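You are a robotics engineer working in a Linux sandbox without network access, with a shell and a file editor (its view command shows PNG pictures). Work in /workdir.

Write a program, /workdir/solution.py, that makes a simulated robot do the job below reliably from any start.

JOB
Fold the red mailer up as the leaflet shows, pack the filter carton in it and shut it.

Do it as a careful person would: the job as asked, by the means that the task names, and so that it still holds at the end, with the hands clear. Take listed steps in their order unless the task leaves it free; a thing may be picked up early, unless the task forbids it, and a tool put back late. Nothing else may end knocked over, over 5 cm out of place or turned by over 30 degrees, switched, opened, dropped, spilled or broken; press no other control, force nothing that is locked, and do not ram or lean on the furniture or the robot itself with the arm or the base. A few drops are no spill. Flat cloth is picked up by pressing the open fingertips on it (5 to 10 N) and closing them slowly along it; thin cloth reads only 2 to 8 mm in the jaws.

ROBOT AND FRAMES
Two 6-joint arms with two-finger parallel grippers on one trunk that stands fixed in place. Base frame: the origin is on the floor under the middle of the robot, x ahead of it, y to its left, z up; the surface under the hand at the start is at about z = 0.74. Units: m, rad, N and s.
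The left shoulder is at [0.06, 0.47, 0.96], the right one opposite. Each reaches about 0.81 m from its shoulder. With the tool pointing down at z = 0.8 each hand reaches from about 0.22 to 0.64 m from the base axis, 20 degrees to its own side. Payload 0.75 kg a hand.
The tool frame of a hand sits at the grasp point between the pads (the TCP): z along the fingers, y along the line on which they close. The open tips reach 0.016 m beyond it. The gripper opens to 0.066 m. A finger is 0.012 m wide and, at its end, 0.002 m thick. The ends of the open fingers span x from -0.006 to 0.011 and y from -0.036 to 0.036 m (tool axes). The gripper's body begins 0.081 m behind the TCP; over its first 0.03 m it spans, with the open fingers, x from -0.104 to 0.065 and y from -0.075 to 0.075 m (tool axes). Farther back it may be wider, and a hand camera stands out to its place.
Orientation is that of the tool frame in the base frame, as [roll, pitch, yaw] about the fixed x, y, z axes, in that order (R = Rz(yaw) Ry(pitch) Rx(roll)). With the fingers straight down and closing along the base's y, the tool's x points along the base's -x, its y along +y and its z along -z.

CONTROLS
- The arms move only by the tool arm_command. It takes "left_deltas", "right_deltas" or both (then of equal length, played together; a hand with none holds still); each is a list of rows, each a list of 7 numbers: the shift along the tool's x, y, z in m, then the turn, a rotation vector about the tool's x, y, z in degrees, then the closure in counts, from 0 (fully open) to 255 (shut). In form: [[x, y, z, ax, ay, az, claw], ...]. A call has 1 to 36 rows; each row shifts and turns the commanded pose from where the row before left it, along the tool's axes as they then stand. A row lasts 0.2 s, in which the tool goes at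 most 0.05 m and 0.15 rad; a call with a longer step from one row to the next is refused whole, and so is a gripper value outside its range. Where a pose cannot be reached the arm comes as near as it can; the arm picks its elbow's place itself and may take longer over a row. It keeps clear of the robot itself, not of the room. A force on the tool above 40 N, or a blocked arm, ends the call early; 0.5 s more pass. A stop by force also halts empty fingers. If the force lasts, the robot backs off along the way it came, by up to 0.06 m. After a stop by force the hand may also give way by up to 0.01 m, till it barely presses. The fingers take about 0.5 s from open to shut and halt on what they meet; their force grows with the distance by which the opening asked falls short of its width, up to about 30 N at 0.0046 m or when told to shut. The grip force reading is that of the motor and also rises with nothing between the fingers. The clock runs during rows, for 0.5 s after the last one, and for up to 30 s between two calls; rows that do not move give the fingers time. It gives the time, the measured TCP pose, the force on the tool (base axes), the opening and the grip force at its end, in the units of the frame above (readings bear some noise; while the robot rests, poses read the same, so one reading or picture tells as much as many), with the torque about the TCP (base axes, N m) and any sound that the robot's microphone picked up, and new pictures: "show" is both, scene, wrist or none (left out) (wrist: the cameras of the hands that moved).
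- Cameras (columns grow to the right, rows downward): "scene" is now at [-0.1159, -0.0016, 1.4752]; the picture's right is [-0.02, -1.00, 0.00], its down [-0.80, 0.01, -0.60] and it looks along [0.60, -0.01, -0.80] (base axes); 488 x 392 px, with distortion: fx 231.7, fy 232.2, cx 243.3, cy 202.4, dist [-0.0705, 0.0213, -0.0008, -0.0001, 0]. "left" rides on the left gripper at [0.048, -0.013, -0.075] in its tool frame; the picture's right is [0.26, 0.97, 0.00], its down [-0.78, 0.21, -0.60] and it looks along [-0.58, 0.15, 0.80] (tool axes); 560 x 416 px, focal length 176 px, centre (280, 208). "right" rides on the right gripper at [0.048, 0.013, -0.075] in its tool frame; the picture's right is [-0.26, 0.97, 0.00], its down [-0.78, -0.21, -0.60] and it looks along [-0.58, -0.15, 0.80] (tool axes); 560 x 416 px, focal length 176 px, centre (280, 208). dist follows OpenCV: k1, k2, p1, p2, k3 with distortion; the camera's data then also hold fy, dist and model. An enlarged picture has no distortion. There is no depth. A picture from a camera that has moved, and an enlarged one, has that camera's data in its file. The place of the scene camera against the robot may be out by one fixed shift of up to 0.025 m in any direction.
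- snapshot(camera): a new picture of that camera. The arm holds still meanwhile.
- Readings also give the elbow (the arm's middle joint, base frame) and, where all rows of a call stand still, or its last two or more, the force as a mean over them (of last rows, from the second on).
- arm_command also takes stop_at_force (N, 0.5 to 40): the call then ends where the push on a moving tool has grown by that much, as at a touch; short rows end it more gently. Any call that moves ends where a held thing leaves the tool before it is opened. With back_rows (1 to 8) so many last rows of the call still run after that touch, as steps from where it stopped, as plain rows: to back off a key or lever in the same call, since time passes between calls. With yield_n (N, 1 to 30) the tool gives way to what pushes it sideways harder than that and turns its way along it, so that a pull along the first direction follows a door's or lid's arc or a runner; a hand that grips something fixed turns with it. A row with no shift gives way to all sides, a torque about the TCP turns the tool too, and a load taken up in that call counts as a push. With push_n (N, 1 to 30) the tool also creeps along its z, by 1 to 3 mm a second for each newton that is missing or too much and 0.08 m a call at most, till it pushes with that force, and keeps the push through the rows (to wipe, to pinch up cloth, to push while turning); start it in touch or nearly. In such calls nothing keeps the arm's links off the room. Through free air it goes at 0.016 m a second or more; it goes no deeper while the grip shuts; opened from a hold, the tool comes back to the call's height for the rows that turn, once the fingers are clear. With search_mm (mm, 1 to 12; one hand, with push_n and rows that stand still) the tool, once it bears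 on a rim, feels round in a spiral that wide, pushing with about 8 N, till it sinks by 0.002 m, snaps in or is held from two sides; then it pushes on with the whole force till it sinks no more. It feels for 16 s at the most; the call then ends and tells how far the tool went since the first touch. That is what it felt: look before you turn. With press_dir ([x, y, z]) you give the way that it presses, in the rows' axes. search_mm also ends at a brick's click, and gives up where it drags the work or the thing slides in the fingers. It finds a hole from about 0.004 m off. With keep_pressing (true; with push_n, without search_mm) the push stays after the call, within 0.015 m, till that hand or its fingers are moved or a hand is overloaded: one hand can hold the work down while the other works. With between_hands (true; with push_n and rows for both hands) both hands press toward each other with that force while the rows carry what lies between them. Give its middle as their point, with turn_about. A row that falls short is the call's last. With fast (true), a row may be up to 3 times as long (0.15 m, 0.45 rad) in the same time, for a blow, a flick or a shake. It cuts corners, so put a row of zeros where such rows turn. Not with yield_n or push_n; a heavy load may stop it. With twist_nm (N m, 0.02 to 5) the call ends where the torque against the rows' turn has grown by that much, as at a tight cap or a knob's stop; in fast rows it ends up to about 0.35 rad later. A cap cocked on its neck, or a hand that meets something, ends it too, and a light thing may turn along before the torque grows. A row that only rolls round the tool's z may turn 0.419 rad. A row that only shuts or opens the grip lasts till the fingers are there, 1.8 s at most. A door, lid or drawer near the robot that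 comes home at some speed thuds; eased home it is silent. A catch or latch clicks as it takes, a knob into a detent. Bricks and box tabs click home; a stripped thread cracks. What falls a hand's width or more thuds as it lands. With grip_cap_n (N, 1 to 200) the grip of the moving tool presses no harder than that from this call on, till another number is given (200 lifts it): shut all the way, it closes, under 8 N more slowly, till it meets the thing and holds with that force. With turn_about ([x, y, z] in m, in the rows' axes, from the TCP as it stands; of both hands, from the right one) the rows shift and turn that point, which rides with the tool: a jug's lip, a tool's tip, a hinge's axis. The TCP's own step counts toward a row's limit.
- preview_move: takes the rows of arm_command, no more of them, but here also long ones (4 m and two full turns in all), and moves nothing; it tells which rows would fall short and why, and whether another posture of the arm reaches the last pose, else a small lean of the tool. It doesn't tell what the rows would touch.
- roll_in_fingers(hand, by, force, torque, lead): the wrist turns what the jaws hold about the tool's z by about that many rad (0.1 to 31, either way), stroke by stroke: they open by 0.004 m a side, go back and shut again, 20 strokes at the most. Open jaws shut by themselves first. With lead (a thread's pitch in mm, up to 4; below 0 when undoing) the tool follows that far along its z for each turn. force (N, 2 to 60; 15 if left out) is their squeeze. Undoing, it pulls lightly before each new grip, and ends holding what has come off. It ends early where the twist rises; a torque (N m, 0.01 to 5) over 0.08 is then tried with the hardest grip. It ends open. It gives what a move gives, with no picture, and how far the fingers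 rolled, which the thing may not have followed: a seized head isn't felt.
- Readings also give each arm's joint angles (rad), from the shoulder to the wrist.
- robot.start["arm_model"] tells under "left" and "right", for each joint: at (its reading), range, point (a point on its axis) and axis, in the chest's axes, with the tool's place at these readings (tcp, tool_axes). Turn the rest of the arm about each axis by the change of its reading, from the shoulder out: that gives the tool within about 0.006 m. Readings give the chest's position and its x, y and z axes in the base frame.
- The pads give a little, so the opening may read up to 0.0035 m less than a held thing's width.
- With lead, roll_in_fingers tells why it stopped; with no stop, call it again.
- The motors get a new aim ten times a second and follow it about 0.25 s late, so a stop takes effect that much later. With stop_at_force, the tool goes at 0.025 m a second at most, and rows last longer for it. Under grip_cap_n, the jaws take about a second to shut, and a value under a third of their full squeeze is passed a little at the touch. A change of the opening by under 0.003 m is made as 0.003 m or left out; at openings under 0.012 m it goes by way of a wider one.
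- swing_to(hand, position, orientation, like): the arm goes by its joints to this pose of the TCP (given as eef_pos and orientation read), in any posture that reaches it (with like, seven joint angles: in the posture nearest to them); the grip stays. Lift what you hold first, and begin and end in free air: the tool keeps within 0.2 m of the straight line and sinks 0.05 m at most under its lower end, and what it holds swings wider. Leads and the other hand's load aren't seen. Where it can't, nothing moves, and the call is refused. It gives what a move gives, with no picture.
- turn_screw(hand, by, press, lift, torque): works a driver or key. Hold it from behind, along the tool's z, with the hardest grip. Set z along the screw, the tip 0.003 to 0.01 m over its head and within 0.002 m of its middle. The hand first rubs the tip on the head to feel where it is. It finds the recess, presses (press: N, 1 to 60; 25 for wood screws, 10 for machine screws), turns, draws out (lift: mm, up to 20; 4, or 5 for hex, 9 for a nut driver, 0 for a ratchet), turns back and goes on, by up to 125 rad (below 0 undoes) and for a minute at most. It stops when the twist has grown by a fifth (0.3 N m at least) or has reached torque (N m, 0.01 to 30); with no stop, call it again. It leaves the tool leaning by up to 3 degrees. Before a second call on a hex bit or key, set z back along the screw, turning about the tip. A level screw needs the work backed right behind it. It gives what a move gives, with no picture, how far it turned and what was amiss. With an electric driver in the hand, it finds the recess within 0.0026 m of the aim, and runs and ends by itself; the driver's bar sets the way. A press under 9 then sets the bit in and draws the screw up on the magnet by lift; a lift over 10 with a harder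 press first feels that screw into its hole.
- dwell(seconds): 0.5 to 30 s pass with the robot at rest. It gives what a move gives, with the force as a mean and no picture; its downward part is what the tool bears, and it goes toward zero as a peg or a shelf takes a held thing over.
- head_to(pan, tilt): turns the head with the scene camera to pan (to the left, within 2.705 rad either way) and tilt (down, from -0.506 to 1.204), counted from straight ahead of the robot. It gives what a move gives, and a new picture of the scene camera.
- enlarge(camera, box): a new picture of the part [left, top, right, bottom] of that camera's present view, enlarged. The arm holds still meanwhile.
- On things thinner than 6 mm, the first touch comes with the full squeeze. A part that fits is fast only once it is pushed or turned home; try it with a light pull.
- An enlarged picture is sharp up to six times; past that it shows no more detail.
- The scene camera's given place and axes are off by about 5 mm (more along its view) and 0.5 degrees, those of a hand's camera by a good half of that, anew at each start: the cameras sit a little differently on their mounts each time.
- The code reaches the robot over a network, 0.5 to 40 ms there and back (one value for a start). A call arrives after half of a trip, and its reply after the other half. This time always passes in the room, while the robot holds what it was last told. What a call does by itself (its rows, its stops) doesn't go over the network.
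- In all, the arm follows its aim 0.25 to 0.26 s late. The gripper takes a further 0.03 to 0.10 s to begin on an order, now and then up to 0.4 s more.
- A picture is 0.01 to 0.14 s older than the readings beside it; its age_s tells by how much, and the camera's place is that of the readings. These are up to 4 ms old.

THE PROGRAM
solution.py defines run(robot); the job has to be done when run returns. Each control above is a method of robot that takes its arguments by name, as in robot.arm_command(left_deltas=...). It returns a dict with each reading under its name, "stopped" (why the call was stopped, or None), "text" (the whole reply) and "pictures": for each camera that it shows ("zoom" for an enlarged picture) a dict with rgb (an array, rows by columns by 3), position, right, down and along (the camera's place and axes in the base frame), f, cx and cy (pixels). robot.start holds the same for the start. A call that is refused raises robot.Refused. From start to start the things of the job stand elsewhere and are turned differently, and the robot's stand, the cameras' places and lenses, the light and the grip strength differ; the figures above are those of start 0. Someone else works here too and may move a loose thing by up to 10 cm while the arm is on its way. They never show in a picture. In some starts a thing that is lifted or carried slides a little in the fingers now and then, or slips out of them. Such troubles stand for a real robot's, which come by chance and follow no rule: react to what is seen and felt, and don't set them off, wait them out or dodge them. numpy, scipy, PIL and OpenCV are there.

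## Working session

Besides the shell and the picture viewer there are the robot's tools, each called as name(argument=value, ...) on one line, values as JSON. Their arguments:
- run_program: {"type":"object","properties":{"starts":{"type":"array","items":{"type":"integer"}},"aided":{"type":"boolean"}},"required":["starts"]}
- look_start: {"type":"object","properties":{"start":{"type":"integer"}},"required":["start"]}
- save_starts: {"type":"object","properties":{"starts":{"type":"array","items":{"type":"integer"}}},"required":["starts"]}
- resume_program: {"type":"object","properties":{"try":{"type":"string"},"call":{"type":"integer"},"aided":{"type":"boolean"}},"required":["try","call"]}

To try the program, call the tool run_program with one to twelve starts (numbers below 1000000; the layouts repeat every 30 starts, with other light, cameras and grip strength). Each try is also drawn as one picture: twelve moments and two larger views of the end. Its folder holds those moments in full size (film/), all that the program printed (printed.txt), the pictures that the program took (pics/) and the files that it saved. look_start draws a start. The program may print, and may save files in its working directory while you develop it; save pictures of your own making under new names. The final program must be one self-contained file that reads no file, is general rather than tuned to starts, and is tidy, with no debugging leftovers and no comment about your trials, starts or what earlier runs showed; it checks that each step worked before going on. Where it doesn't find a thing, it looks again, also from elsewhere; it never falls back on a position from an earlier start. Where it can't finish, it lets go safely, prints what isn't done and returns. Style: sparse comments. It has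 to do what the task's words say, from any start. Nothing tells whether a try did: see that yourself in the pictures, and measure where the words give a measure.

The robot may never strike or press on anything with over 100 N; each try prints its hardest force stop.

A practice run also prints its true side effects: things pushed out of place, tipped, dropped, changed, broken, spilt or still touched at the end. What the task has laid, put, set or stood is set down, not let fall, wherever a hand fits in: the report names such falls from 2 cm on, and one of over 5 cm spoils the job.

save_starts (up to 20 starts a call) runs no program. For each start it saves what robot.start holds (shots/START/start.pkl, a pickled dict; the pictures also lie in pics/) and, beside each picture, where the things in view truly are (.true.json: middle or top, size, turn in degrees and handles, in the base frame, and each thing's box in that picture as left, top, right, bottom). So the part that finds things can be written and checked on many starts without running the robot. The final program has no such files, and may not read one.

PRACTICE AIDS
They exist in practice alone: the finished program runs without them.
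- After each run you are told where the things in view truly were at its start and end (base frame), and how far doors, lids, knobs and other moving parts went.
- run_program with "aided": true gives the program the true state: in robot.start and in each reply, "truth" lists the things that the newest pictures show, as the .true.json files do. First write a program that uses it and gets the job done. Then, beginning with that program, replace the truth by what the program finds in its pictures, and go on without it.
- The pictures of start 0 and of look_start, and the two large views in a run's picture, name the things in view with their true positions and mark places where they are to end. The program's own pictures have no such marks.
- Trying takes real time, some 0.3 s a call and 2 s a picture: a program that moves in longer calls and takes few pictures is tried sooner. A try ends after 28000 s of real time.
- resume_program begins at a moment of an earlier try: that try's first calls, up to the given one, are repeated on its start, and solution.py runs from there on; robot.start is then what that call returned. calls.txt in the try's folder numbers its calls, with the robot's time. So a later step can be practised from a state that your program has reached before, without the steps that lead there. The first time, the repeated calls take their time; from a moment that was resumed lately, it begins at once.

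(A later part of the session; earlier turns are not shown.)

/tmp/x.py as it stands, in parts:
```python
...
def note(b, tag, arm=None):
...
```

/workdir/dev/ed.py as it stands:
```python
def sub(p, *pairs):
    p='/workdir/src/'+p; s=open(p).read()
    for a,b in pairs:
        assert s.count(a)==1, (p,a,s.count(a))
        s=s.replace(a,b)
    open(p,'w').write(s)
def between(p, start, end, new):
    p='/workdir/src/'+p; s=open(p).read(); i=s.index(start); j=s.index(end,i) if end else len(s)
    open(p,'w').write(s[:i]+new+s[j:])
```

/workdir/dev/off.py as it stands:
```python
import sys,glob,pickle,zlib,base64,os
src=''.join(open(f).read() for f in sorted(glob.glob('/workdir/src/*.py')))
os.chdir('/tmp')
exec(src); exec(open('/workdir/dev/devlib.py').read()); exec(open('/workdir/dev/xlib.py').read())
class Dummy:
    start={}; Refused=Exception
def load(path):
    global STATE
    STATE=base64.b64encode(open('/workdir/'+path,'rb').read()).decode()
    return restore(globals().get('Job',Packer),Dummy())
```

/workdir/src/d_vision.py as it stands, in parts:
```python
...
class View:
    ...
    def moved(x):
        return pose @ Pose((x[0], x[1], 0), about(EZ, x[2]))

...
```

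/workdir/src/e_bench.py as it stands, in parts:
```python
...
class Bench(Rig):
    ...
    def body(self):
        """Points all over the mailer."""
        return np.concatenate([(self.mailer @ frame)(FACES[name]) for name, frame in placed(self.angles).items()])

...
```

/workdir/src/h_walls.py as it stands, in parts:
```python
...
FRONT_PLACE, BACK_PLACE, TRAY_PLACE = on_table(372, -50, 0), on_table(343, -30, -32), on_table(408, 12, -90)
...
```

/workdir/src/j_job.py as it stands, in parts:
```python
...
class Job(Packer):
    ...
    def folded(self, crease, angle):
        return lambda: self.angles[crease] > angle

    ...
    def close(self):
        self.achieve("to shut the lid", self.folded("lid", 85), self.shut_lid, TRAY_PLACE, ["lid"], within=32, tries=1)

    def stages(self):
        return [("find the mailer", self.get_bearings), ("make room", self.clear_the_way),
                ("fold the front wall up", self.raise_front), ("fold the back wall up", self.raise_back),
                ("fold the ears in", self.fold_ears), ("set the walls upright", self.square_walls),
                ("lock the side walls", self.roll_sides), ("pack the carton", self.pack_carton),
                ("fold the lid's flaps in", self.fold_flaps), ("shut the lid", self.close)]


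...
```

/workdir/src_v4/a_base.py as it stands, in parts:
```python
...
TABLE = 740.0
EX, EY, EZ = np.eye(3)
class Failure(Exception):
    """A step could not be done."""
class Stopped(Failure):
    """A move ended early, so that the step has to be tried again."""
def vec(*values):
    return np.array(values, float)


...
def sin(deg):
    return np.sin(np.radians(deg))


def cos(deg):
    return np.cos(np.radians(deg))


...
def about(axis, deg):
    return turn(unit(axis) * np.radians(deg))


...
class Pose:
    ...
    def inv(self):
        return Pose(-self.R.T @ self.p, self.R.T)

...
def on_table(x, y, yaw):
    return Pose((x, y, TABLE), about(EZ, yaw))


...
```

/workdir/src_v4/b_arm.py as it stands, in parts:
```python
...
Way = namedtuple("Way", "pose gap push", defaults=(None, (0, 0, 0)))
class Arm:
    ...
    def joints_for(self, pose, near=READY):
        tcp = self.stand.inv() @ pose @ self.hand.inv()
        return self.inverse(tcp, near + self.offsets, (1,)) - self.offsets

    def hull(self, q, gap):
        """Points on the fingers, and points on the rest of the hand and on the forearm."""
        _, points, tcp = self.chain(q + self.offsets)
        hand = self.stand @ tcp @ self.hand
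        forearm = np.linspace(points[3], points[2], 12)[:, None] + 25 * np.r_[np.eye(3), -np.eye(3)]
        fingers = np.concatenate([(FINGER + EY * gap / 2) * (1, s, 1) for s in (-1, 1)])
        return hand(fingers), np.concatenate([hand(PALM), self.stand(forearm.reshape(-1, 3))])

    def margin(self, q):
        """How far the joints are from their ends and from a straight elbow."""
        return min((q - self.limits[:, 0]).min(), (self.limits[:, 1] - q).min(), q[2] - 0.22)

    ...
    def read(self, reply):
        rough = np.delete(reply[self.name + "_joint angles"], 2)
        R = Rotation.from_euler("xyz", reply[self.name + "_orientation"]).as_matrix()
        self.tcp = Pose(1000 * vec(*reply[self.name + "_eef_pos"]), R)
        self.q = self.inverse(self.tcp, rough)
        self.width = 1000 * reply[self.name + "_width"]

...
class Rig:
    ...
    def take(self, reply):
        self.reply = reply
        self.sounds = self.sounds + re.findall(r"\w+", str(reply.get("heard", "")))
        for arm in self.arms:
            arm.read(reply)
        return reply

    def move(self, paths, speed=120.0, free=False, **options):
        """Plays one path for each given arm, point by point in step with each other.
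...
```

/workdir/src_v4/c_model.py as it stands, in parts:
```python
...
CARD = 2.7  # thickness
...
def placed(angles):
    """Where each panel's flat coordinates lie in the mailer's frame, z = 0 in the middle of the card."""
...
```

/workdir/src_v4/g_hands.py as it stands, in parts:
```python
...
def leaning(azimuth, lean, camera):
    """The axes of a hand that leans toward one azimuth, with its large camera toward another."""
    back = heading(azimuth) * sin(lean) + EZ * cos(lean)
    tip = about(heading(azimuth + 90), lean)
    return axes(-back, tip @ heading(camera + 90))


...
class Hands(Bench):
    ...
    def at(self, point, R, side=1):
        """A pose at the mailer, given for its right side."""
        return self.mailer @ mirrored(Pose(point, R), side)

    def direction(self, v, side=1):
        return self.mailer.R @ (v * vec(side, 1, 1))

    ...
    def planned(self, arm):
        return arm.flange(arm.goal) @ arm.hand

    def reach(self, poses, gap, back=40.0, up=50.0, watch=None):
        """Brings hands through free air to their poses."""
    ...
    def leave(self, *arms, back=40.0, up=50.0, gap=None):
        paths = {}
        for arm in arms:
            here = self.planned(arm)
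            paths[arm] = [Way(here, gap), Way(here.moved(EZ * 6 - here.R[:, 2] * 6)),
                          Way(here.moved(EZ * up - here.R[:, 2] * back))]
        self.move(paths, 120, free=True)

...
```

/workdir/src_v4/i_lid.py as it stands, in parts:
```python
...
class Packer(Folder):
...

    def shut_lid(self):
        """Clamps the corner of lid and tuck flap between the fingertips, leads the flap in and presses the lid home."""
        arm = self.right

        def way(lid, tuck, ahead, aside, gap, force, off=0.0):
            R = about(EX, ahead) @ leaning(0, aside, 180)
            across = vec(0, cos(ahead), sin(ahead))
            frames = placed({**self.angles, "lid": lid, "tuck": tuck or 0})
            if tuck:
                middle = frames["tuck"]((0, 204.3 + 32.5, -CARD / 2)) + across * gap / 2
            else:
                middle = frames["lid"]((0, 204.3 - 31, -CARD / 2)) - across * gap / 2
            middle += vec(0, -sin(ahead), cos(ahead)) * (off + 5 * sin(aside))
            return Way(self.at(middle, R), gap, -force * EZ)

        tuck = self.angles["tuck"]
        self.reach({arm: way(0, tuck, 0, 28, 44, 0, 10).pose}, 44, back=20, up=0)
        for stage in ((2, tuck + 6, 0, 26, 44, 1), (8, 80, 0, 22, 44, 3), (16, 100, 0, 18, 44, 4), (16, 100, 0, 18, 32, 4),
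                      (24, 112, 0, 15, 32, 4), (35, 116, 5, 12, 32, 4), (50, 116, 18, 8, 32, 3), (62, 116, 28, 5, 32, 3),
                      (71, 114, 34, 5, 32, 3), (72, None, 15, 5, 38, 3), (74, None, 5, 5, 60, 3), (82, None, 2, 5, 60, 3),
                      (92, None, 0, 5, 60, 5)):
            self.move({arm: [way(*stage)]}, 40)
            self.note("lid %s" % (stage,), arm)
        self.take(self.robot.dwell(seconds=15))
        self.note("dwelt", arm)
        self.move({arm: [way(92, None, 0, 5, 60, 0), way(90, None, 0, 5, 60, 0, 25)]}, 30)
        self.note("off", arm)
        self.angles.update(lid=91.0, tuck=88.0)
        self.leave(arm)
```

```bash
cd /workdir && cat dev/lg.sh; dev/lg.sh 058 22 'stage 9' 40 220; echo; dev/lg.sh 058 35 'stage 9' 40 220; echo;  dev/lg.sh 058 28 'stage 9' 40 220; cat dev/reach.py; ls dev; cat dev/devlib.py
```

```text
#!/bin/bash
# lg.sh RUN START from-pattern [n lines]
awk -v p="$3" '$0 ~ p {f=1} f' /workdir/runs/$1_start$2/log.txt | grep -v "stops so far\|left the tool" | head -n ${4:-30} | cut -c1-${5:-230}
#### stage 9 shut the lid
[351] == to shut the lid  | d[-0.2 -0.8] 1 z1 t0 
[355] lid (2, np.float64(61.802781119129556), 0, 26, 44, 1) r [ -0.1  45.8 174.2] err[-0.1  1.1  1.8] rot[ 0.1  0.  -0.1] F[-1.3  1.6  3.9] w43.7 | d[-0.2 -0.8] 1 z1 t0 lid=1 tuck=62
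[356] lid (8, 80, 0, 22, 44, 3) r [  1.4  27.6 155.5] err[ 1.4 -2.6 -2.9] rot[-0.4 -0.4  0.2] F[-2.9  1.6  4.6] w43.7 | d[ 0.8 -0.8] 1 z1 t0 back=90 lid=7 tuck=85
[357] lid (16, 100, 0, 18, 44, 4) r [  1.5  16.3 138.1] err[ 1.5 -2.6 -1.7] rot[-0.3 -0.3  0. ] F[ 3.6 -4.5  2.5] w43.7 | d[ 1.8 -0.8] 1 z1 t0 back=91 lid=14 tuck=103
[358] lid (16, 100, 0, 18, 32, 4) r [  1.7  13.9 137.5] err[ 1.7  1.1 -2.4] rot[ 0.1 -0.5 -0.1] F[-8.   7.   1.9] w32.9 | d[ 1.8 -0.8] 1 z2 t0 lid=12 tuck=107
[359] lid (24, 112, 0, 15, 32, 4) r [  1.5   8.2 131.9] err[1.5 2.5 6.3] rot[0.6 0.3 0. ] F[ 5.4 -3.2  5.2] w33.1 | d[ 1.8 -0.8] 1 z1 t0 lid=17 tuck=109
[360] lid (35, 116, 5, 12, 32, 4) r [  1.2  -3.1 120.3] err[1.2 1.6 8.2] rot[ 0.6  0.3 -0.1] F[-2.8  3.3  2.6] w33.1 | d[ 1.8 -0.8] 1 z2 t0 lid=28 tuck=112
[362] lid (50, 116, 18, 8, 32, 3) r [  0.3 -20.5 100.5] err[ 0.3 -3.1  6. ] rot[-0.2  0.4 -0.3] F[ 0.9 -1.9  2.6] w32.6 | d[0.8 0.2] 1 z1 t0 lid=47 tuck=110
[363] lid (62, 116, 28, 5, 32, 3) r [  0.9 -22.3  82.1] err[0.9 1.5 3.7] rot[ 0.2  0.  -0.4] F[ 0.2 -0.6 13. ] w33.6 | d[ 3.  10.1] -0 z1 t0 lid=62 tuck=102
[364] lid (71, 114, 34, 5, 32, 3) r [ -1.1 -21.5  80.2] err[-1.1  5.7 14.7] rot[ 0.9  1.  -0.5] F[ 3.5 -1.8 22.7] w35.5 | d[ 1.  11.2] -0 z1 t0 front=92 tuck=104
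[365] lid (72, None, 15, 5, 38, 3) r [  2.  -31.1  70.1] err[ 2.  -0.7 -3.6] rot[-0.1 -0.2 -0.2] F[ 5.5 -3.6  1.8] w38.4 | d[ 4.1 14.1] 1 z1 t0 lid=74 tuck=64
[366] lid (74, None, 5, 5, 60, 3) r [  3.  -40.8  69.4] err[ 3.   1.8 -4.4] rot[ 0.  -0.5 -0. ] F[ 6.3 -3.6  2.4] w59.8 | d[ 4.  11.1] -0 z1 t0 lid=76
[367] lid (82, None, 2, 5, 60, 3) r [  2.8 -44.5  63.5] err[ 2.8  0.6 -2.6] rot[ 0.1 -0.2  0.1] F[ 5.4 -2.8  2.7] w59.8 | d[4.  9.1] -0 z1 t0 lid=82
[368] lid (92, None, 0, 5, 60, 5) r [  1.5 -44.1  58.7] err[1.5 2.1 3.5] rot[ 0.5 -0.4 -0.4] F[10.  -5.9 11.2] w59.0 | d[ 3.  10.1] -0 z1 t0 lid=86 tuck=47
[369] dwelt r [  0.5 -43.3  58.6] err[0.5 2.9 3.4] rot[ 0.4 -0.3 -0.5] F[ 4.9 -3.5 11.3] w59.0 | d[ 3.  10.1] -0 z1 t0 tuck=43
[370] off r [  1.7 -44.3  80. ] err[ 1.7  1.8 -2.5] rot[-0.1 -0.2 -0.5] F[-2.   1.6 -2.3] w59.5 | d[2.9 6.1] -0 z1 t0 lid=70 tuck=51
[373] t913 SEEN [407.4   1.4] -89 h0.86 front=91 back=92 lid=52 tuck=89 Louter=90 Lwing=90 Router=90 Rwing=89 | off[-0.5 -0.5] 0.4 TRUE tuck=51
GAVE UP the robot did not manage to shut the lid
== checkpoint fail at call 373, t=912.6
done: calls 373 real 1272

#### stage 9 shut the lid
[342] == to shut the lid  | d[ 0.6 -0.8] 1 z1 t0 
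[346] lid (2, np.float64(61.23943086203577), 0, 26, 44, 1) r [  0.8  43.6 171.7] err[ 0.8 -1.  -0.9] rot[-0.1  0.2 -0. ] F[-3.4  2.6  3.5] w44.0 | d[ 0.6 -0.8] 1 z1 t0 lid=1 tuck=67
[347] lid (8, 80, 0, 22, 44, 3) r [  1.5  27.  153. ] err[ 1.5 -2.9 -5.4] rot[-0.5 -0.5 -0.3] F[-0.3  0.5  3.2] w44.0 | d[ 0.6 -0.8] 1 z1 t0 back=90 lid=8 tuck=88
[348] lid (16, 100, 0, 18, 44, 4) r [  1.8  17.6 138.9] err[ 1.8 -1.  -0.9] rot[-0.4 -0.  -0.3] F[ 9.6 -6.3  2.4] w44.0 | d[ 0.6 -0.8] 1 z1 t0 lid=14 tuck=103
[349] lid (16, 100, 0, 18, 32, 4) r [  0.8  13.  138.7] err[ 0.8  0.4 -1.1] rot[ 0.2 -0.  -0.4] F[-10.1   7.4   2.1] w32.8 | d[0.6 0.2] -0 z2 t0 back=92 tuck=105
[350] lid (24, 112, 0, 15, 32, 4) r [  1.    5.9 130.8] err[1.  0.3 5.3] rot[ 0.5  0.4 -0.1] F[ 5.1 -3.6  6.1] w32.8 | d[0.6 0.2] -0 z1 t0 lid=20 tuck=108
[352] lid (35, 116, 5, 12, 32, 4) r [  0.3  -4.3 115. ] err[0.3 0.6 2.9] rot[ 0.4  0.2 -0.1] F[-7.   5.1  5.5] w31.2 | d[ 0.5 -1.8] -0 z1 t0 lid=30 tuck=121
[353] lid (50, 116, 18, 8, 32, 3) r [ -0.6 -18.4  98.3] err[-0.6 -0.8  3.9] rot[-0.2  0.5 -0.3] F[-7.9  4.7  2.5] w31.2 | d[ 0.5 -1.8] -0 z1 t0 lid=46
[354] lid (62, 116, 28, 5, 32, 3) r [ -1.2 -26.7  75.8] err[-1.2 -2.8 -2.5] rot[-0.9  0.3  0.2] F[-1.9 -0.1  5. ] w31.4 | d[-0.4  1.2] -0 z1 t0 lid=66 tuck=115
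[355] lid (71, 114, 34, 5, 32, 3) r [  0.7 -28.7  61.5] err[ 0.7 -1.4 -3.8] rot[-0.8 -0.1  0.2] F[-2.7  0.5  4.3] w31.6 | d[1.7 3.2] -0 z1 t0 lid=77 tuck=111
[356] lid (72, None, 15, 5, 38, 3) r [  2.6 -31.6  66.2] err[ 2.6 -1.  -7.4] rot[-0.4 -0.6  0.1] F[ 7.5 -3.6  1.6] w37.6 | d[2.7 5.1] -0 z1 t0 tuck=100
[357] lid (74, None, 5, 5, 60, 3) r [  3.5 -41.9  67.9] err[ 3.5  0.9 -5.7] rot[-0.2 -0.3 -0.2] F[ 8.  -3.4  1.5] w59.8 | d[2.7 3.1] -0 z1 t0 
[358] lid (82, None, 2, 5, 60, 3) r [  3.4 -44.1  61.5] err[ 3.4  1.1 -4.4] rot[-0.  -0.6 -0.1] F[ 8.5 -3.9  2.7] w59.8 | d[2.6 2.1] -0 z1 t0 lid=84 tuck=96
[359] lid (92, None, 0, 5, 60, 5) r [  3.6 -45.3  53.7] err[ 3.6  1.  -1.3] rot[-0.2 -0.3 -0.1] F[11.1 -5.7  8.1] w59.4 | d[3.6 1.1] -0 z1 t0 lid=91 tuck=88
[360] dwelt r [  2.9 -44.6  53.7] err[ 2.9  1.7 -1.4] rot[-0.3 -0.2 -0.2] F[ 4.8 -2.4  9.2] w59.4 | d[2.6 1.1] -0 z1 t0 
[361] off r [  3.  -45.7  76.9] err[ 3.   0.5 -5.5] rot[-0.5 -0.2 -0.6] F[ 1.3 -0.7 -2.8] w59.6 | d[2.6 1.1] -0 z1 t0 
[364] t885 SEEN [408.    8.7] -90 h0.95 front=90 back=91 lid=91 tuck=88 Louter=90 Lwing=92 Router=90 Rwing=90 | off[ 0.5 -1.5] 0.4 
== checkpoint 9 at call 364, t=885.1
done: calls 364 real 1258

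#### stage 9 shut the lid
[340] == to shut the lid  | d[ 0.6 -0.9] -1 z1 t0 
[344] lid (2, np.float64(61.12235077232899), 0, 26, 44, 1) r [ -0.   46.1 174.1] err[-0.   0.8  1.3] rot[ 0.   0.2 -0. ] F[-1.7  1.   3.1] w44.2 | d[ 0.6 -0.9] -1 z1 t0 lid=1 tuck=61
[345] lid (8, 80, 0, 22, 44, 3) r [  0.1  29.2 158. ] err[ 0.1 -1.4 -0.5] rot[-0.2 -0.   0.3] F[-2.4  0.6  4.5] w44.2 | d[ 0.6 -0.9] -1 z1 t0 back=90 lid=7 tuck=81
[346] lid (16, 100, 0, 18, 44, 4) r [  0.4  18.1 139.9] err[ 0.4 -1.1 -0.1] rot[-0.6 -0.1  0.1] F[ 1.5 -1.8  4.9] w44.2 | d[ 0.6 -0.9] -1 z1 t0 back=91 lid=14 tuck=102
[347] lid (16, 100, 0, 18, 32, 4) r [  0.5  13.7 140.5] err[0.5 0.5 0.4] rot[-0.2 -0.3  0.2] F[-7.2  6.2  1.8] w32.7 | d[ 0.6 -0.9] -1 z1 t0 lid=12 tuck=103
[348] lid (24, 112, 0, 15, 32, 4) r [  0.2   6.2 129.7] err[0.2 0.1 3.9] rot[0.  0.1 0.2] F[ 7.  -4.3  5. ] w33.0 | d[ 0.6 -0.9] -1 z1 t0 lid=20 tuck=110
[349] lid (35, 116, 5, 12, 32, 4) r [ -0.1  -3.3 119.1] err[-0.1  1.1  6.7] rot[0.3 0.3 0.1] F[-4.6  4.1  5.1] w33.0 | d[ 0.6 -1.9] -1 z1 t0 lid=28 tuck=115
[350] lid (50, 116, 18, 8, 32, 3) r [ -0.7 -16.9 100.8] err[-0.7  0.3  6. ] rot[-0.5  0.3 -0.2] F[-4.9  1.8  3.2] w33.0 | d[ 0.6 -0.9] -1 z1 t0 lid=45 tuck=117
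[351] lid (62, 116, 28, 5, 32, 3) r [ -1.2 -25.6  80.7] err[-1.2 -2.   2. ] rot[-0.7  0.1 -0.1] F[-1.2 -1.1  5.4] w33.0 | d[0.7 1.1] -1 z1 t0 lid=62 tuck=113
[352] lid (71, 114, 34, 5, 32, 3) r [ -0.8 -28.5  66.1] err[-0.8 -1.4  0.4] rot[-0.6  0.4 -0.2] F[-2.7  0.2  4.8] w33.3 | d[0.8 3.1] -1 z1 t0 lid=73 tuck=109
[353] lid (72, None, 15, 5, 38, 3) r [  2.1 -31.1  70.9] err[ 2.1 -0.9 -3. ] rot[-0.2 -0.4 -0.1] F[ 6.5 -3.1  1.2] w38.3 | d[1.8 3.1] -1 z1 t0 tuck=102
[354] lid (74, None, 5, 5, 60, 3) r [  1.6 -40.6  72.3] err[ 1.6  1.8 -1.7] rot[-0.  -0.1 -0.1] F[ 7.7 -3.4  2.1] w60.4 | d[1.8 3.1] -1 z1 t0 
[355] lid (82, None, 2, 5, 60, 3) r [  1.5 -42.2  66.8] err[1.5 2.7 0.6] rot[ 0.2 -0.1 -0.2] F[ 7.4 -4.1  2.9] w60.4 | d[1.8 3.1] -1 z1 t0 lid=79 tuck=99
[356] lid (92, None, 0, 5, 60, 5) r [  2.1 -44.4  54.4] err[ 2.1  1.7 -0.9] rot[-0.2 -0.1  0.1] F[ 6.9 -4.7  2.5] w60.4 | d[2.8 2. ] -1 z1 t0 lid=91 tuck=89
[357] dwelt r [  1.3 -43.5  53.8] err[ 1.3  2.5 -1.5] rot[-0.3 -0.2 -0.1] F[ 3.4 -3.1  5.5] w60.1 | d[1.8 2.1] -1 z1 t0 
[358] off r [  0.9 -44.3  82.4] err[ 0.9  1.7 -0.4] rot[-0.4  0.2 -0.4] F[ 0.1 -0.4 -3. ] w60.4 | d[1.8 2.1] -1 z1 t0 
[361] t865 SEEN [400.5   6.9] -88 h0.94 front=89 back=91 lid=91 tuck=88 Louter=90 Lwing=88 Router=90 Rwing=90 | off[-0.1 -1. ] -0.4 
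== checkpoint 9 at call 361, t=865.0
done: calls 361 real 1239
import sys, inspect
exec(open('/workdir/dev/off.py').read())
DRY=True; log=lambda *a: None; checkpoint=lambda *a,**k: None
rng=np.random.default_rng(0)
worst={}
def play(self,steps,free,lead=False,**o):
    who=[f.function for f in inspect.stack(0)[2:6] if f.function not in ('move','swing','travel','reach','press')][0]
    for a,p in steps.items():
        for q,g,push in p:
            ms=np.r_[q-a.limits[:,0],a.limits[:,1]-q,q[2]-0.22,abs(q[4])-0.1]
            key=(CUR[0],who,a.name[0]); k=ms.argmin()
            if ms[k]<worst.get(key,(9,))[0]: worst[key]=(ms[k],(['lo%d'%i for i in range(1,7)]+['hi%d'%i for i in range(1,7)]+['straight','sing'])[k],CUR[1])
        a.goal=a.q=p[-1][0]; a.gap=p[-1][1]; a.push=p[-1][2]; a.width=WIDTH[0]
    self.sounds=['click']
Job.play=play; Job.take=lambda s,r:r; Job.watch_mailer=Job.watch_carton=lambda s:None; Job.check_raised=lambda *a:True
Job.travel=lambda s,arm,goal,**o: play(s,{arm:[(goal,arm.gap,np.zeros(3))]},True) if False else (lambda: play(s,{arm:[(goal,arm.gap,np.zeros(3))]},True))()
CUR=[None,None]; WIDTH=[9.0]
def st(**k):
    a=dict.fromkeys(CREASES,0.0)
    for n,v in k.items():
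        if n in a: a[n]=v
        else:
            for s in (-1,1): a[n.replace('_',' '),s]=v
    return a
walls=dict(front=85,back=82,tuck=15); ears=dict(front=72,back=68,tuck=15,front_ear=85,back_ear=85)
tray=dict(front=89,back=89,tuck=15,front_ear=89,back_ear=89,outer=90,top=82,inner=97)
def pack(b): WIDTH[0]=49; b.carton=CARTON_PLACE; b.pack(); WIDTH[0]=9
ACT={
 'pryF':(FRONT_PLACE,12,st(),lambda b:(b.pry(b.right,(-45,-HALF_Y),-90,WALL,19),b.fold_front(140))),
 'pryT':(FRONT_PLACE,12,st(front=85),lambda b:b.pry(b.left,(-20,204.3),90,46.5,18)),
 'back':(BACK_PLACE,8,st(front=85,tuck=15),lambda b:b.fold_back(147)),
 'ears':(TRAY_PLACE,12,st(**walls),lambda b:[(b.hold_floor(-s),b.fold_ear(s,-1,142),b.fold_ear(s,1,142),b.leave(b.arm_at(-s),back=80,up=10)) for s in (1,-1)]),
 'square':(TRAY_PLACE,12,st(**ears),lambda b:(b.hold_floor(1),b.straighten(-1,1),b.straighten(-1,-1))),
 'sides':(TRAY_PLACE,12,st(**{**ears,'front':86,'back':84}),lambda b:(b.roll_side(-1),b.roll_side(1))),
 'pack':(TRAY_PLACE,14,st(**tray),pack),
 'flaps':(TRAY_PLACE,24,st(**tray),lambda b:[(b.hold_carton(-s),b.fold_tuck(112,s),b.fold_wing(s,142),b.leave_carton(-s)) for s in (1,-1)]),
 'lid':(TRAY_PLACE,30,st(**{**tray,'tuck':56,'wing':88}),lambda b:b.shut_lid()),
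}
names=sys.argv[1:] or ACT
for s in (0,2,5,13,18,25):
    b=load(f'runs/054_start{s}/ck_0.pkl'); b.robot.__dict__['dwell']=lambda **k:None
    for name in names:
        place,w,angles,f=ACT[name]
        for k in range(4):
            d=w*heading(rng.uniform(0,90)+90*k); yaw=rng.choice([-1,1])*w/2.4
            b.mailer=on_table(*(place.p+d)[:2],place.yaw+yaw); b.angles=dict(angles); CUR[:]=name,(s,np.round(d[:2]),round(yaw))
            b.park(*b.arms); f(b)
for k,v in worst.items():
    if v[0]<0.25: print(k,'%.2f'%v[0],*v[1:])
base0.py
cal.py
cartonset.pkl
cartonset.py
ct.py
devlib.py
dry.py
ed.py
exp_fr.py
fing.py
fr.py
fr2.py
fr3.py
fr4.py
fr5.py
fr6.py
kin0.py
lg.sh
mont.py
off.py
pic.py
poly.py
reach.py
rect.py
search.py
t1.py
vt.py
x1.py
x2.py
x3.py
x4.py
x5.py
x6.py
x_liftroll.py
xlib.py


# ---- dev only
import pickle, base64, zlib, time, traceback
np.set_printoptions(precision=1, suppress=True, linewidth=200)
_LOG = open('log.txt', 'w')
def log(*a): print(*a, file=_LOG, flush=True)
class Spy:
    def __init__(s, robot, n=0):
        s.robot, s.start, s.n, s.Refused, s.truth, s.hist = robot, robot.start, n, robot.Refused, {}, []
        s.fresh = set(); s.note(robot.start)
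    def note(s, r):
        if 'truth' in r:
            s.fresh = {t['name'] for t in r['truth']}
            for t in r['truth']:
                o = s.truth.get(t['name'])
                if o and t['name'] in ('red mailer', 'filter carton') and np.linalg.norm(np.subtract(o['centre'], t['centre'])) > 0.012:
                    log('   JUMP', s.n, t['name'], o['centre'], o['yaw'], '->', t['centre'], t['yaw'], t['tilt'], 'hands', [r.get(k + '_eef_pos') for k in ('left', 'right')])
            s.truth.update({t['name']: t for t in r['truth']})
    def __getattr__(s, name):
        def call(**kw):
            r = getattr(s.robot, name)(**kw); s.n += 1; s.note(r)
            for k in r:
                if not k.startswith(('left_', 'right_', 'left joints', 'right joints', 'taken', 'chest', 'head', 'time_s', 'text', 'pictures', 'truth', 'stopped')) and 'times' not in k and 'stops' not in k: log('   KEY', s.n, k, str(r[k])[:200])
            if r.get('stopped'): log('   STOPPED', s.n, r['stopped'][:62], *(np.array(r.get(k + '_eef_pos')) * 1000 for k in ('left', 'right')))
            return r
        return call
def true_name(k):
    if isinstance(k, str): return 'red mailer ' + {'front': 'front wall', 'back': 'back wall', 'lid': 'lid', 'tuck': 'tuck flap'}[k]
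    return 'red mailer ' + ('left ' if k[1] < 0 else 'right ') + {'outer': 'outer wall', 'top': 'wall top', 'inner': 'inner wall', 'wing': 'lid wing'}.get(k[0], k[0])
def short(k): return k if isinstance(k, str) else ('L' if k[1] < 0 else 'R') + k[0].replace('front ', 'f').replace('back ', 'b')
def true_angles(b):
    return {k: b.robot.truth[true_name(k)]['now'] for k in PANELS if k != 'floor' and true_name(k) in b.robot.truth}
def true_pose(b):
    m = b.robot.truth['red mailer']; return on_table(1000 * m['centre'][0], 1000 * m['centre'][1], m['yaw'])
def tr(b, tag=''):
    m = b.robot.truth.get('red mailer')
    if m: log(f'[{b.robot.n}] {tag} | box', np.array(m['centre']) * 1000, m['yaw'], m['tilt'], '' if 'red mailer' in b.robot.fresh else '(old)',
        ' '.join(f"{short(k)}={v:.0f}{'' if true_name(k) in b.robot.fresh else '?'}" for k, v in true_angles(b).items() if abs(v) > 1))
def where(b, arm, tag=''):
    g = arm.flange(arm.goal) @ arm.hand; B = b.mailer.inv()
    log(f'[{b.robot.n}] {tag} {arm.name} at', B(arm.pose.p), 'err', B.R @ (arm.pose.p - g.p), 'F', b.reply[arm.name + '_force'], 'w %.1f' % arm.width)
def checkpoint(b, name, quiet=False):
    r, rep = b.robot, b.reply; b.robot = None; b.reply = {k: v for k, v in rep.items() if k not in ('pictures', 'truth')}
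    b.scene.__dict__.pop('evidence', None); keep = {k: getattr(b.scene, k) for k in ('rgb', 'red')}; b.scene.rgb = None; b.scene.red = np.zeros(keep['red'].shape, bool)
    def plain(o):
        if isinstance(o, Arm): return ('@armref', o.name)
        if isinstance(o, Pose): return ('@pose', o.p, o.R)
        if isinstance(o, View): return ('@view', plain(o.__dict__))
        if isinstance(o, dict): return {k: plain(v) for k, v in o.items()}
        if isinstance(o, (list, tuple)) and type(o) in (list, tuple): return type(o)(plain(v) for v in o)
        return o
    st = (plain(b.__dict__), {a.name: plain(a.__dict__) for a in b.arms}, r.n, r.truth)
    open(f'ck_{name}.pkl', 'wb').write(zlib.compress(pickle.dumps(st)))
    b.robot, b.reply = r, rep; b.scene.__dict__.update(keep); quiet or log(f'== checkpoint {name} at call {r.n}, t={rep.get("time_s")}')
def restore(cls, robot):
    d, arms, n, truth = pickle.loads(zlib.decompress(base64.b64decode(STATE)))
    spy = Spy(robot, n); spy.truth = {**truth, **spy.truth}
    b = cls.__new__(cls); A = {k: Arm.__new__(Arm) for k in arms}
    def live(o):
        if isinstance(o, tuple) and o and isinstance(o[0], str) and o[0][:1] == '@':
            if o[0] == '@armref': return A[o[1]]
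            if o[0] == '@pose': return Pose(o[1], o[2])
            v = View.__new__(View); v.__dict__.update(live(o[1])); return v
        if isinstance(o, dict): return {k: live(v) for k, v in o.items()}
        if type(o) in (list, tuple): return type(o)(live(v) for v in o)
        return o
    for k in arms: A[k].__dict__.update(live(arms[k]))
    b.__dict__.update(dict(loose=list(CREASES), untouched=False, carton=None)); b.__dict__.update(live(d)); b.robot = spy
    b.angles = {**dict.fromkeys(CREASES, 0.0), **b.angles}
    return b
def run(robot):
    t0 = time.time(); cls = globals().get('Job', Packer)
    b = restore(cls, robot) if STATE else cls(Spy(robot))
    try: experiment(b)
    except Exception: log(traceback.format_exc()[-1200:]); print('EXC')
    log('done: calls', b.robot.n, 'real %.0f' % (time.time() - t0))
```

```bash
cd /workdir && cat dev/off.py dev/ed.py && cat > dev/s_back.py <<'EOF'
exec(open('/workdir/dev/off.py').read())
DRY=True
b=load('runs/058_start22/ck_c351.pkl')
def way(lid, tuck, ahead, aside, gap, force, off=0.0):
    R = about(EX, ahead) @ leaning(0, aside, 180)
    across = vec(0, cos(ahead), sin(ahead))
    frames = placed({**b.angles, "lid": lid, "tuck": tuck or 0})
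    if tuck: middle = frames["tuck"]((0, 204.3 + 32.5, -CARD / 2)) + across * gap / 2
    else: middle = frames["lid"]((0, 204.3 - 31, -CARD / 2)) - across * gap / 2
    middle += vec(0, -sin(ahead), cos(ahead)) * (off + 5 * sin(aside))
    return Way(b.at(middle, R), gap, -force * EZ)
st=((0,56,0,28,44,0,10),(8, 80, 0, 22, 44, 3), (16, 100, 0, 18, 44, 4),(24, 112, 0, 15, 32, 4), (35, 116, 5, 12, 32, 4), (50, 116, 18, 8, 32, 3), (62, 116, 28, 5, 32, 3),(71, 114, 34, 5, 32, 3), (72, None, 15, 5, 38, 3), (74, None, 5, 5, 60, 3),(92, None, 0, 5, 60, 5))
b.mailer=TRAY_PLACE
rh=cKDTree(np.concatenate([np.concatenate(b.right.hull(b.right.joints_for(way(*s).pose),s[4])) for s in st]))
box=cKDTree(b.body())
out=[]
for az in range(120,181,10):
  for lean in range(35,76,5):
    for cam in range(0,360,15):
        b.mailer=TRAY_PLACE
        pose=b.at((-12,57,26),leaning(az,lean,cam)); q=b.left.joints_for(pose)
        f,p=b.left.hull(q,0); f=f[np.linalg.norm(f-pose.p,axis=1)>35]
        pts=np.r_[f,p]; h=pts[:,2]-TABLE
        m=min(b.left.margin(b.left.joints_for(pose.moved(vec(dx,dy,0)))) for dx in (-20,20) for dy in (-20,20))
        c=(box.query(p)[0].min(), 3*box.query(f)[0].min(), rh.query(pts)[0].min(), p[:,2].min()-TABLE, np.maximum(605+0.2*h-pts[:,0],h-260).min()-20, 120*m)
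        out.append((min(c),az,lean,cam,np.round(c)))
out.sort(key=lambda o:-o[0])
for o in out[:20]: print(o)
EOF
python3 dev/s_back.py
```

```text
import sys,glob,pickle,zlib,base64,os
src=''.join(open(f).read() for f in sorted(glob.glob('/workdir/src/*.py')))
os.chdir('/tmp')
exec(src); exec(open('/workdir/dev/devlib.py').read()); exec(open('/workdir/dev/xlib.py').read())
class Dummy:
    start={}; Refused=Exception
def load(path):
    global STATE
    STATE=base64.b64encode(open('/workdir/'+path,'rb').read()).decode()
    return restore(globals().get('Job',Packer),Dummy())
def sub(p, *pairs):
    p='/workdir/src/'+p; s=open(p).read()
    for a,b in pairs:
        assert s.count(a)==1, (p,a,s.count(a))
        s=s.replace(a,b)
    open(p,'w').write(s)
def between(p, start, end, new):
    p='/workdir/src/'+p; s=open(p).read(); i=s.index(start); j=s.index(end,i) if end else len(s)
    open(p,'w').write(s[:i]+new+s[j:])
(np.float64(2.778556491492458), 170, 60, 270, array([ 3.,  6., 42.,  7., 54., 23.]))
(np.float64(2.753051135442123), 180, 60, 285, array([ 3.,  4., 26.,  7., 68., 28.]))
(np.float64(2.74951718698507), 160, 60, 345, array([ 3.,  4., 37., 11., 22.,  9.]))
(np.float64(2.6562328447069476), 160, 60, 15, array([ 3.,  3., 51., 10., 20.,  7.]))
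(np.float64(2.652779802250686), 180, 45, 180, array([ 3.,  5., 19., 18., 60., 37.]))
(np.float64(2.4985102214162893), 180, 55, 225, array([ 2.,  4., 33.,  7., 62., 34.]))
(np.float64(2.492918433390891), 160, 60, 330, array([ 2.,  8., 34., 10., 24.,  9.]))
(np.float64(2.490450526993268), 160, 55, 330, array([ 2.,  4., 22., 19., 28., 13.]))
(np.float64(2.370529741154696), 180, 55, 120, array([ 2.,  4., 30., 17., 26., 32.]))
(np.float64(2.327438817625687), 180, 35, 225, array([ 3.,  4.,  2., 53., 68., 37.]))
(np.float64(2.280072230887072), 160, 65, 345, array([ 5.,  3., 48.,  2., 19.,  5.]))
(np.float64(2.2769149194870835), 180, 60, 30, array([ 2.,  5., 36.,  9., 53., 31.]))
(np.float64(2.238484229171892), 160, 50, 330, array([ 2.,  4., 11., 28., 32., 15.]))
(np.float64(2.2223767279571986), 180, 50, 45, array([ 2.,  2., 21., 31., 56., 35.]))
(np.float64(2.213176362116684), 150, 40, 210, array([ 2.,  4., 16., 49., 27.,  5.]))
(np.float64(2.209191666858954), 160, 50, 180, array([ 2.,  6., 34.,  5., 32., 15.]))
(np.float64(2.2085692068022973), 170, 45, 225, array([ 2.,  8., 15., 39., 54., 29.]))
(np.float64(2.206687317316869), 170, 45, 210, array([ 2.,  2., 23., 27., 48., 29.]))
(np.float64(2.1761775798275482), 170, 40, 30, array([ 2.,  4., 11., 47., 47., 27.]))
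(np.float64(2.155845247618826), 170, 45, 195, array([ 2.,  3., 28., 19., 48., 29.]))
```

```bash
cd /workdir && python3 - <<'EOF'
s=open('dev/s_back.py').read()
i=s.index('box=cKDTree')
s=s[:i]+'''
for lid0 in (0,30):
  b.angles['lid']=lid0; box=cKDTree(b.body())
  out=[]
  for az in range(110,181,10):
    for lean in range(20,76,5):
      for cam in range(0,360,15):
        pose=b.at((-12,58,30),leaning(az,lean,cam)); q=b.left.joints_for(pose)
        f,p=b.left.hull(q,0); f=f[np.linalg.norm(f-pose.p,axis=1)>20]
        pts=np.r_[f,p]; h=pts[:,2]-TABLE
        m=min(b.left.margin(b.left.joints_for(pose.moved(vec(dx,dy,0)))) for dx in (-12,12) for dy in (-12,12))
        c=(box.query(p)[0].min(), 20+(b.mailer.inv()(f)[:,1].min()-53)*2, rh.query(pts)[0].min(), p[:,2].min()-TABLE, np.maximum(605+0.2*h-pts[:,0],h-260).min()-12, 150*m)
        out.append((round(min(c),1),az,lean,cam,np.round(c)))
  out.sort(key=lambda o:-o[0])
  for o in out[:10]: print(lid0,*o)
'''
open('dev/s_back.py','w').write(s)
EOF
python3 dev/s_back.py
```

```text
0 6.3 160 65 345 [ 9. 14. 49.  6. 27. 13.]
0 5.1 160 65 15 [ 5.  7. 60.  5. 25. 12.]
0 4.8 160 60 345 [ 5. 11. 37. 15. 30. 18.]
0 3.7 160 60 0 [ 4. 10. 35. 13. 33. 17.]
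0 3.7 160 65 0 [10. 11. 48.  4. 29. 12.]
0 3.6 150 50 165 [ 4. 25. 34.  8. 22.  7.]
0 3.1 150 50 150 [ 3. 20. 38. 10. 22.  6.]
0 2.9 150 50 345 [ 3. 24. 10. 31. 24.  6.]
0 2.7 160 55 15 [ 3.  3. 41. 23. 32. 21.]
0 2.6 150 45 330 [ 3. 10.  3. 43. 30. 10.]
30 12.8 150 45 240 [15. 13. 23. 46. 42. 14.]
30 12.4 160 55 255 [15. 12. 38. 23. 47. 25.]
30 12.1 160 60 255 [20. 16. 49. 12. 44. 20.]
30 10.6 160 60 345 [13. 11. 37. 15. 30. 18.]
30 10.2 150 45 150 [15. 15. 30. 22. 27. 10.]
30 10.1 150 50 240 [21. 19. 34. 35. 38. 10.]
30 9.9 150 50 225 [26. 12. 34. 31. 34. 10.]
30 9.5 150 50 210 [13. 10. 35. 31. 26.  9.]
30 9.5 160 60 45 [10. 10. 52. 12. 11. 16.]
30 9.4 150 40 150 [ 9.  9. 21. 35. 32. 13.]
```

```bash
cd /workdir && python3 - <<'EOF'
s=open('dev/s_back.py').read()
i=s.index('for lid0')
s=s[:i]+'''
print(b.left.limits)
b.angles['lid']=28;b.angles['tuck']=115
for place in (TRAY_PLACE,on_table(400,0,-90),on_table(395,30,-90),on_table(408,12,-84),on_table(408,12,-96)):
  b.mailer=place; box=cKDTree(b.body())
  rh=cKDTree(np.concatenate([np.concatenate(b.right.hull(b.right.joints_for(way(*s).pose),s[4])) for s in st[4:]]))
  out=[]
  for az in range(130,181,5):
    for lean in range(30,66,5):
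      for cam in range(195,285,15):
        pose=b.at((-10,58,30),leaning(az,lean,cam)); q=b.left.joints_for(pose)
        f,p=b.left.hull(q,0); f=f[np.linalg.norm(f-pose.p,axis=1)>20]
        pts=np.r_[f,p]; h=pts[:,2]-TABLE
        m=b.left.margin(q)
        c=(box.query(p)[0].min(), 20+(b.mailer.inv()(f)[:,1].min()-53)*2, rh.query(pts)[0].min(), p[:,2].min()-TABLE, np.maximum(605+0.2*h-pts[:,0],h-260).min()-12, 100*m)
        out.append((round(min(c),1),az,lean,cam,np.round(c),np.round(q*100)))
  out.sort(key=lambda o:-o[0]); print(place.p,place.yaw)
  for o in out[:5]: print(*o)
'''
open('dev/s_back2.py','w').write(s)
EOF
python3 dev/s_back2.py; grep -h "SEEN" runs/056_start*/log.txt | grep "Lwing.*Rwing" | grep -v "lid=9" | cut -c1-60
```

```text
[[-3.1  3.1]
 [-1.8  1.2]
 [ 0.   3.1]
 [-3.1  3.1]
 [-1.8  2.2]
 [-3.1  3.1]]
[408.  12. 740.] -90.0
14.3 155 55 255 [14. 22. 40. 22. 40. 14.] [ 56. 106. 109. 104. 118. 291.]
13.8 150 50 240 [18. 19. 32. 35. 38. 14.] [ 58. 108.  97.  91. 124. 281.]
12.9 155 55 240 [20. 13. 42. 22. 40. 16.] [ 56. 106. 109. 105. 118. 264.]
12.6 150 45 240 [13. 13. 21. 46. 42. 16.] [ 60. 106.  98.  82. 122. 287.]
12.4 160 55 255 [12. 12. 37. 23. 47. 22.] [ 57. 101. 120. 111. 109. 280.]
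[400.   0. 740.] -90.0
13.9 150 50 240 [18. 19. 32. 35. 46. 14.] [ 61. 108.  97.  91. 123. 282.]
13.5 155 55 255 [14. 22. 40. 22. 48. 13.] [ 59. 105. 109. 105. 116. 292.]
12.9 155 55 240 [20. 13. 42. 22. 48. 17.] [ 59. 106. 109. 106. 116. 265.]
12.6 150 45 240 [13. 13. 21. 46. 50. 16.] [ 63. 106.  97.  82. 120. 289.]
12.4 160 55 255 [12. 12. 37. 23. 55. 22.] [ 59. 101. 120. 112. 107. 281.]
[395.  30. 740.] -90.0
18.3 150 50 240 [18. 19. 32. 35. 51. 22.] [ 56. 101. 114.  93. 121. 273.]
18.3 150 55 240 [24. 21. 43. 24. 46. 18.] [ 54. 104. 112. 101. 125. 267.]
17.1 150 55 225 [25. 17. 46. 20. 43. 18.] [ 54. 104. 112. 101. 125. 240.]
16.5 140 40 225 [21. 16. 18. 55. 46. 17.] [ 61. 105.  94.  69. 132. 273.]
16.3 145 50 240 [21. 23. 34. 34. 42. 16.] [ 56. 106. 102.  88. 130. 282.]
[408.  12. 740.] -84.0
19.0 150 55 240 [24. 21. 43. 24. 42. 19.] [ 55. 103. 114. 106. 116. 271.]
18.3 150 50 240 [18. 19. 32. 35. 46. 22.] [ 58. 100. 114.  97. 112. 278.]
17.1 150 55 225 [25. 17. 46. 20. 43. 19.] [ 55. 103. 114. 106. 116. 244.]
16.7 145 50 240 [21. 23. 34. 34. 40. 17.] [ 57. 105. 103.  92. 122. 288.]
16.6 145 50 225 [27. 21. 38. 32. 41. 17.] [ 57. 106. 103.  92. 122. 261.]
[408.  12. 740.] -96.00000000000001
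12.4 160 55 255 [12. 12. 37. 23. 38. 14.] [ 57. 108. 103. 103. 120. 284.]
10.7 160 60 255 [17. 16. 47. 12. 34. 11.] [ 55. 111. 102. 112. 124. 278.]
8.5 155 50 240 [15.  8. 31. 33. 37. 11.] [ 59. 111.  91.  90. 127. 274.]
7.7 155 55 240 [20. 13. 42. 22. 28.  8.] [ 57. 115.  90.  98. 130. 269.]
7.7 155 55 255 [14. 22. 40. 22. 32.  8.] [ 57. 114.  90.  98. 131. 296.]
[342] t799 SEEN [391.7  13.2] -91 h0.90 front=90 back=89 tuc
[358] t860 SEEN [392.4  14. ] -91 h0.90 front=90 back=89 tuc
[319] t769 SEEN [406.6  10.9] -94 h0.89 front=90 back=89 tuc
[335] t831 SEEN [402.5  11.1] -92 h0.89 front=90 back=89 tuc
[334] t785 SEEN [400.1  14.9] -91 h0.91 front=90 back=89 tuc
[349] t845 SEEN [397.   13.5] -88 h0.92 front=90 back=89 tuc
[339] t794 SEEN [397.4  12. ] -92 h0.92 front=90 back=89 tuc
[355] t856 SEEN [396.2  12.5] -93 h0.92 front=90 back=89 tuc
[331] t782 SEEN [398.1  11.1] -91 h0.89 front=90 back=89 tuc
[346] t844 SEEN [399.   12.1] -91 h0.88 front=90 back=89 tuc
[359] t828 SEEN [404.3   9.7] -92 h0.92 front=90 back=89 tuc
[374] t889 SEEN [404.7  10.3] -91 h0.91 front=90 back=89 tuc
[311] t758 SEEN [408.   12.3] -93 h0.89 front=90 back=89 tuc
[326] t819 SEEN [403.2  11.9] -90 h0.90 front=90 back=89 tuc
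[328] t776 SEEN [407.1  11.8] -90 h0.90 front=90 back=89 tuc
[343] t837 SEEN [405.8  11.2] -90 h0.91 front=90 back=89 tuc
[288] t738 SEEN [401.5  12.2] -92 h0.91 front=90 back=89 tuc
[303] t800 SEEN [401.7  12.6] -92 h0.90 front=90 back=89 tuc
[310] t764 SEEN [404.9  11.2] -94 h0.87 front=90 back=89 tuc
[325] t825 SEEN [401.4   9.9] -94 h0.90 front=90 back=89 tuc
[319] t772 SEEN [402.7  13.5] -91 h0.91 front=90 back=89 tuc
[334] t834 SEEN [400.4  12. ] -91 h0.90 front=90 back=88 tuc
[328] t771 SEEN [398.4  11.5] -93 h0.92 front=90 back=89 tuc
[344] t833 SEEN [395.3  10.9] -94 h0.93 front=90 back=89 tuc
```

```bash
cd /workdir && python3 - <<'EOF'
exec(open('dev/ed.py').read())
between('i_lid.py','    def shut_lid(self):',None,'''    def backstop(self):
        """A pose at which the left hand keeps the mailer from sliding away under the lid."""
        poses = [self.at((-10, 57, 36), leaning(azimuth, 54, 245)) for azimuth in (153, 158, 163, 168)]
        return max(poses, key=lambda pose: min(self.left.margin(self.left.joints_for(pose)), 0.1))

    def on_lid(self, lid, tuck, ahead, aside, gap, force, off=0.0):
        """One fingertip on the tuck flap and the other on the lid, or without a tuck angle only the latter."""
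        across = vec(0, cos(ahead), sin(ahead))
        frames = placed({**self.angles, "lid": lid, "tuck": tuck or 0})
        if tuck:
            middle = frames["tuck"]((0, 204.3 + 32.5, -CARD / 2)) + across * gap / 2
        else:
            middle = frames["lid"]((0, 204.3 - 31, -CARD / 2)) - across * gap / 2
        middle += vec(0, -sin(ahead), cos(ahead)) * (off + 5 * sin(aside))
        return Way(self.at(middle, about(EX, ahead) @ leaning(0, aside, 180)), gap, -force * EZ)

    def follow_lid(self, *stages, squeeze=0.0):
        for stage in stages:
            way = self.on_lid(*stage)
            self.move({self.right: [way._replace(push=way.push + self.direction(squeeze * EY))]}, 40)
            self.note("lid %s" % (stage,), self.right)

    def lead_tuck_in(self):
        """Clamps the corner of lid and tuck flap between the fingertips and lowers the flap behind the front wall."""
        arm, stop, tuck = self.right, self.backstop(), self.angles["tuck"]
        self.reach({self.left: stop.moved(-stop.R[:, 2] * 50)}, 0, back=0, up=20)
        self.reach({arm: self.on_lid(0, tuck, 0, 28, 44, 0, 10).pose}, 44, back=20, up=0)
        self.follow_lid((2, tuck + 6, 0, 26, 44, 1), (8, 80, 0, 22, 44, 3), (16, 100, 0, 18, 44, 4),
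                        (16, 100, 0, 18, 32, 4), (24, 112, 0, 15, 32, 4), (35, 116, 5, 12, 32, 4))
        self.move({self.left: [Way(stop)]}, 60, free=True)
        self.note("stop", self.left)
        entry = ((50, 116, 18, 8, 32, 3), (62, 116, 28, 5, 32, 3), (71, 114, 34, 5, 32, 3))
        for squeeze in (1.0, 2.5, 4.0):
            self.move({self.left: [Way(stop, None, self.direction(-squeeze * EY))]}, 40)
            self.follow_lid(*entry, squeeze=squeeze)
            self.note("stop", self.left)
            if arm.pose.p[2] < self.planned(arm).p[2] + 8:
                self.follow_lid((72, None, 15, 5, 38, 3), (74, None, 5, 5, 60, 3))
                return self.leave(self.left, back=60, up=10)
            self.follow_lid(*entry[1::-1])
        raise Stopped("the tuck flap stands on the front wall")

    def shut_lid(self):
        if self.angles["lid"] < 25:
            self.lead_tuck_in()
        elif self.angles["lid"] > 72:
            self.reach({self.right: self.on_lid(self.angles["lid"], None, 0, 5, 60, 0, 8).pose}, 60)
        else:
            raise Failure("the lid has sprung open again")
        self.follow_lid((82, None, 2, 5, 60, 3), (92, None, 0, 5, 60, 5))
        self.take(self.robot.dwell(seconds=15))
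        self.note("dwelt", self.right)
        self.follow_lid((92, None, 0, 5, 60, 0), (90, None, 0, 5, 60, 0, 25))
        self.angles.update(lid=91.0, tuck=88.0)
        self.leave(self.right)
''')
sub('j_job.py',('self.folded("lid", 85), self.shut_lid, TRAY_PLACE, ["lid"], within=32, tries=1)','self.folded("lid", 87), self.shut_lid, TRAY_PLACE, ["lid"], within=32, tries=3)'))
EOF
cat > dev/x2.py <<'EOF'
def experiment(b):
    stages(b, 9, 9)
EOF
./x.sh dev/x2.py runs/058_start22/ck_c351.pkl
```

```text
resume at call 351
```

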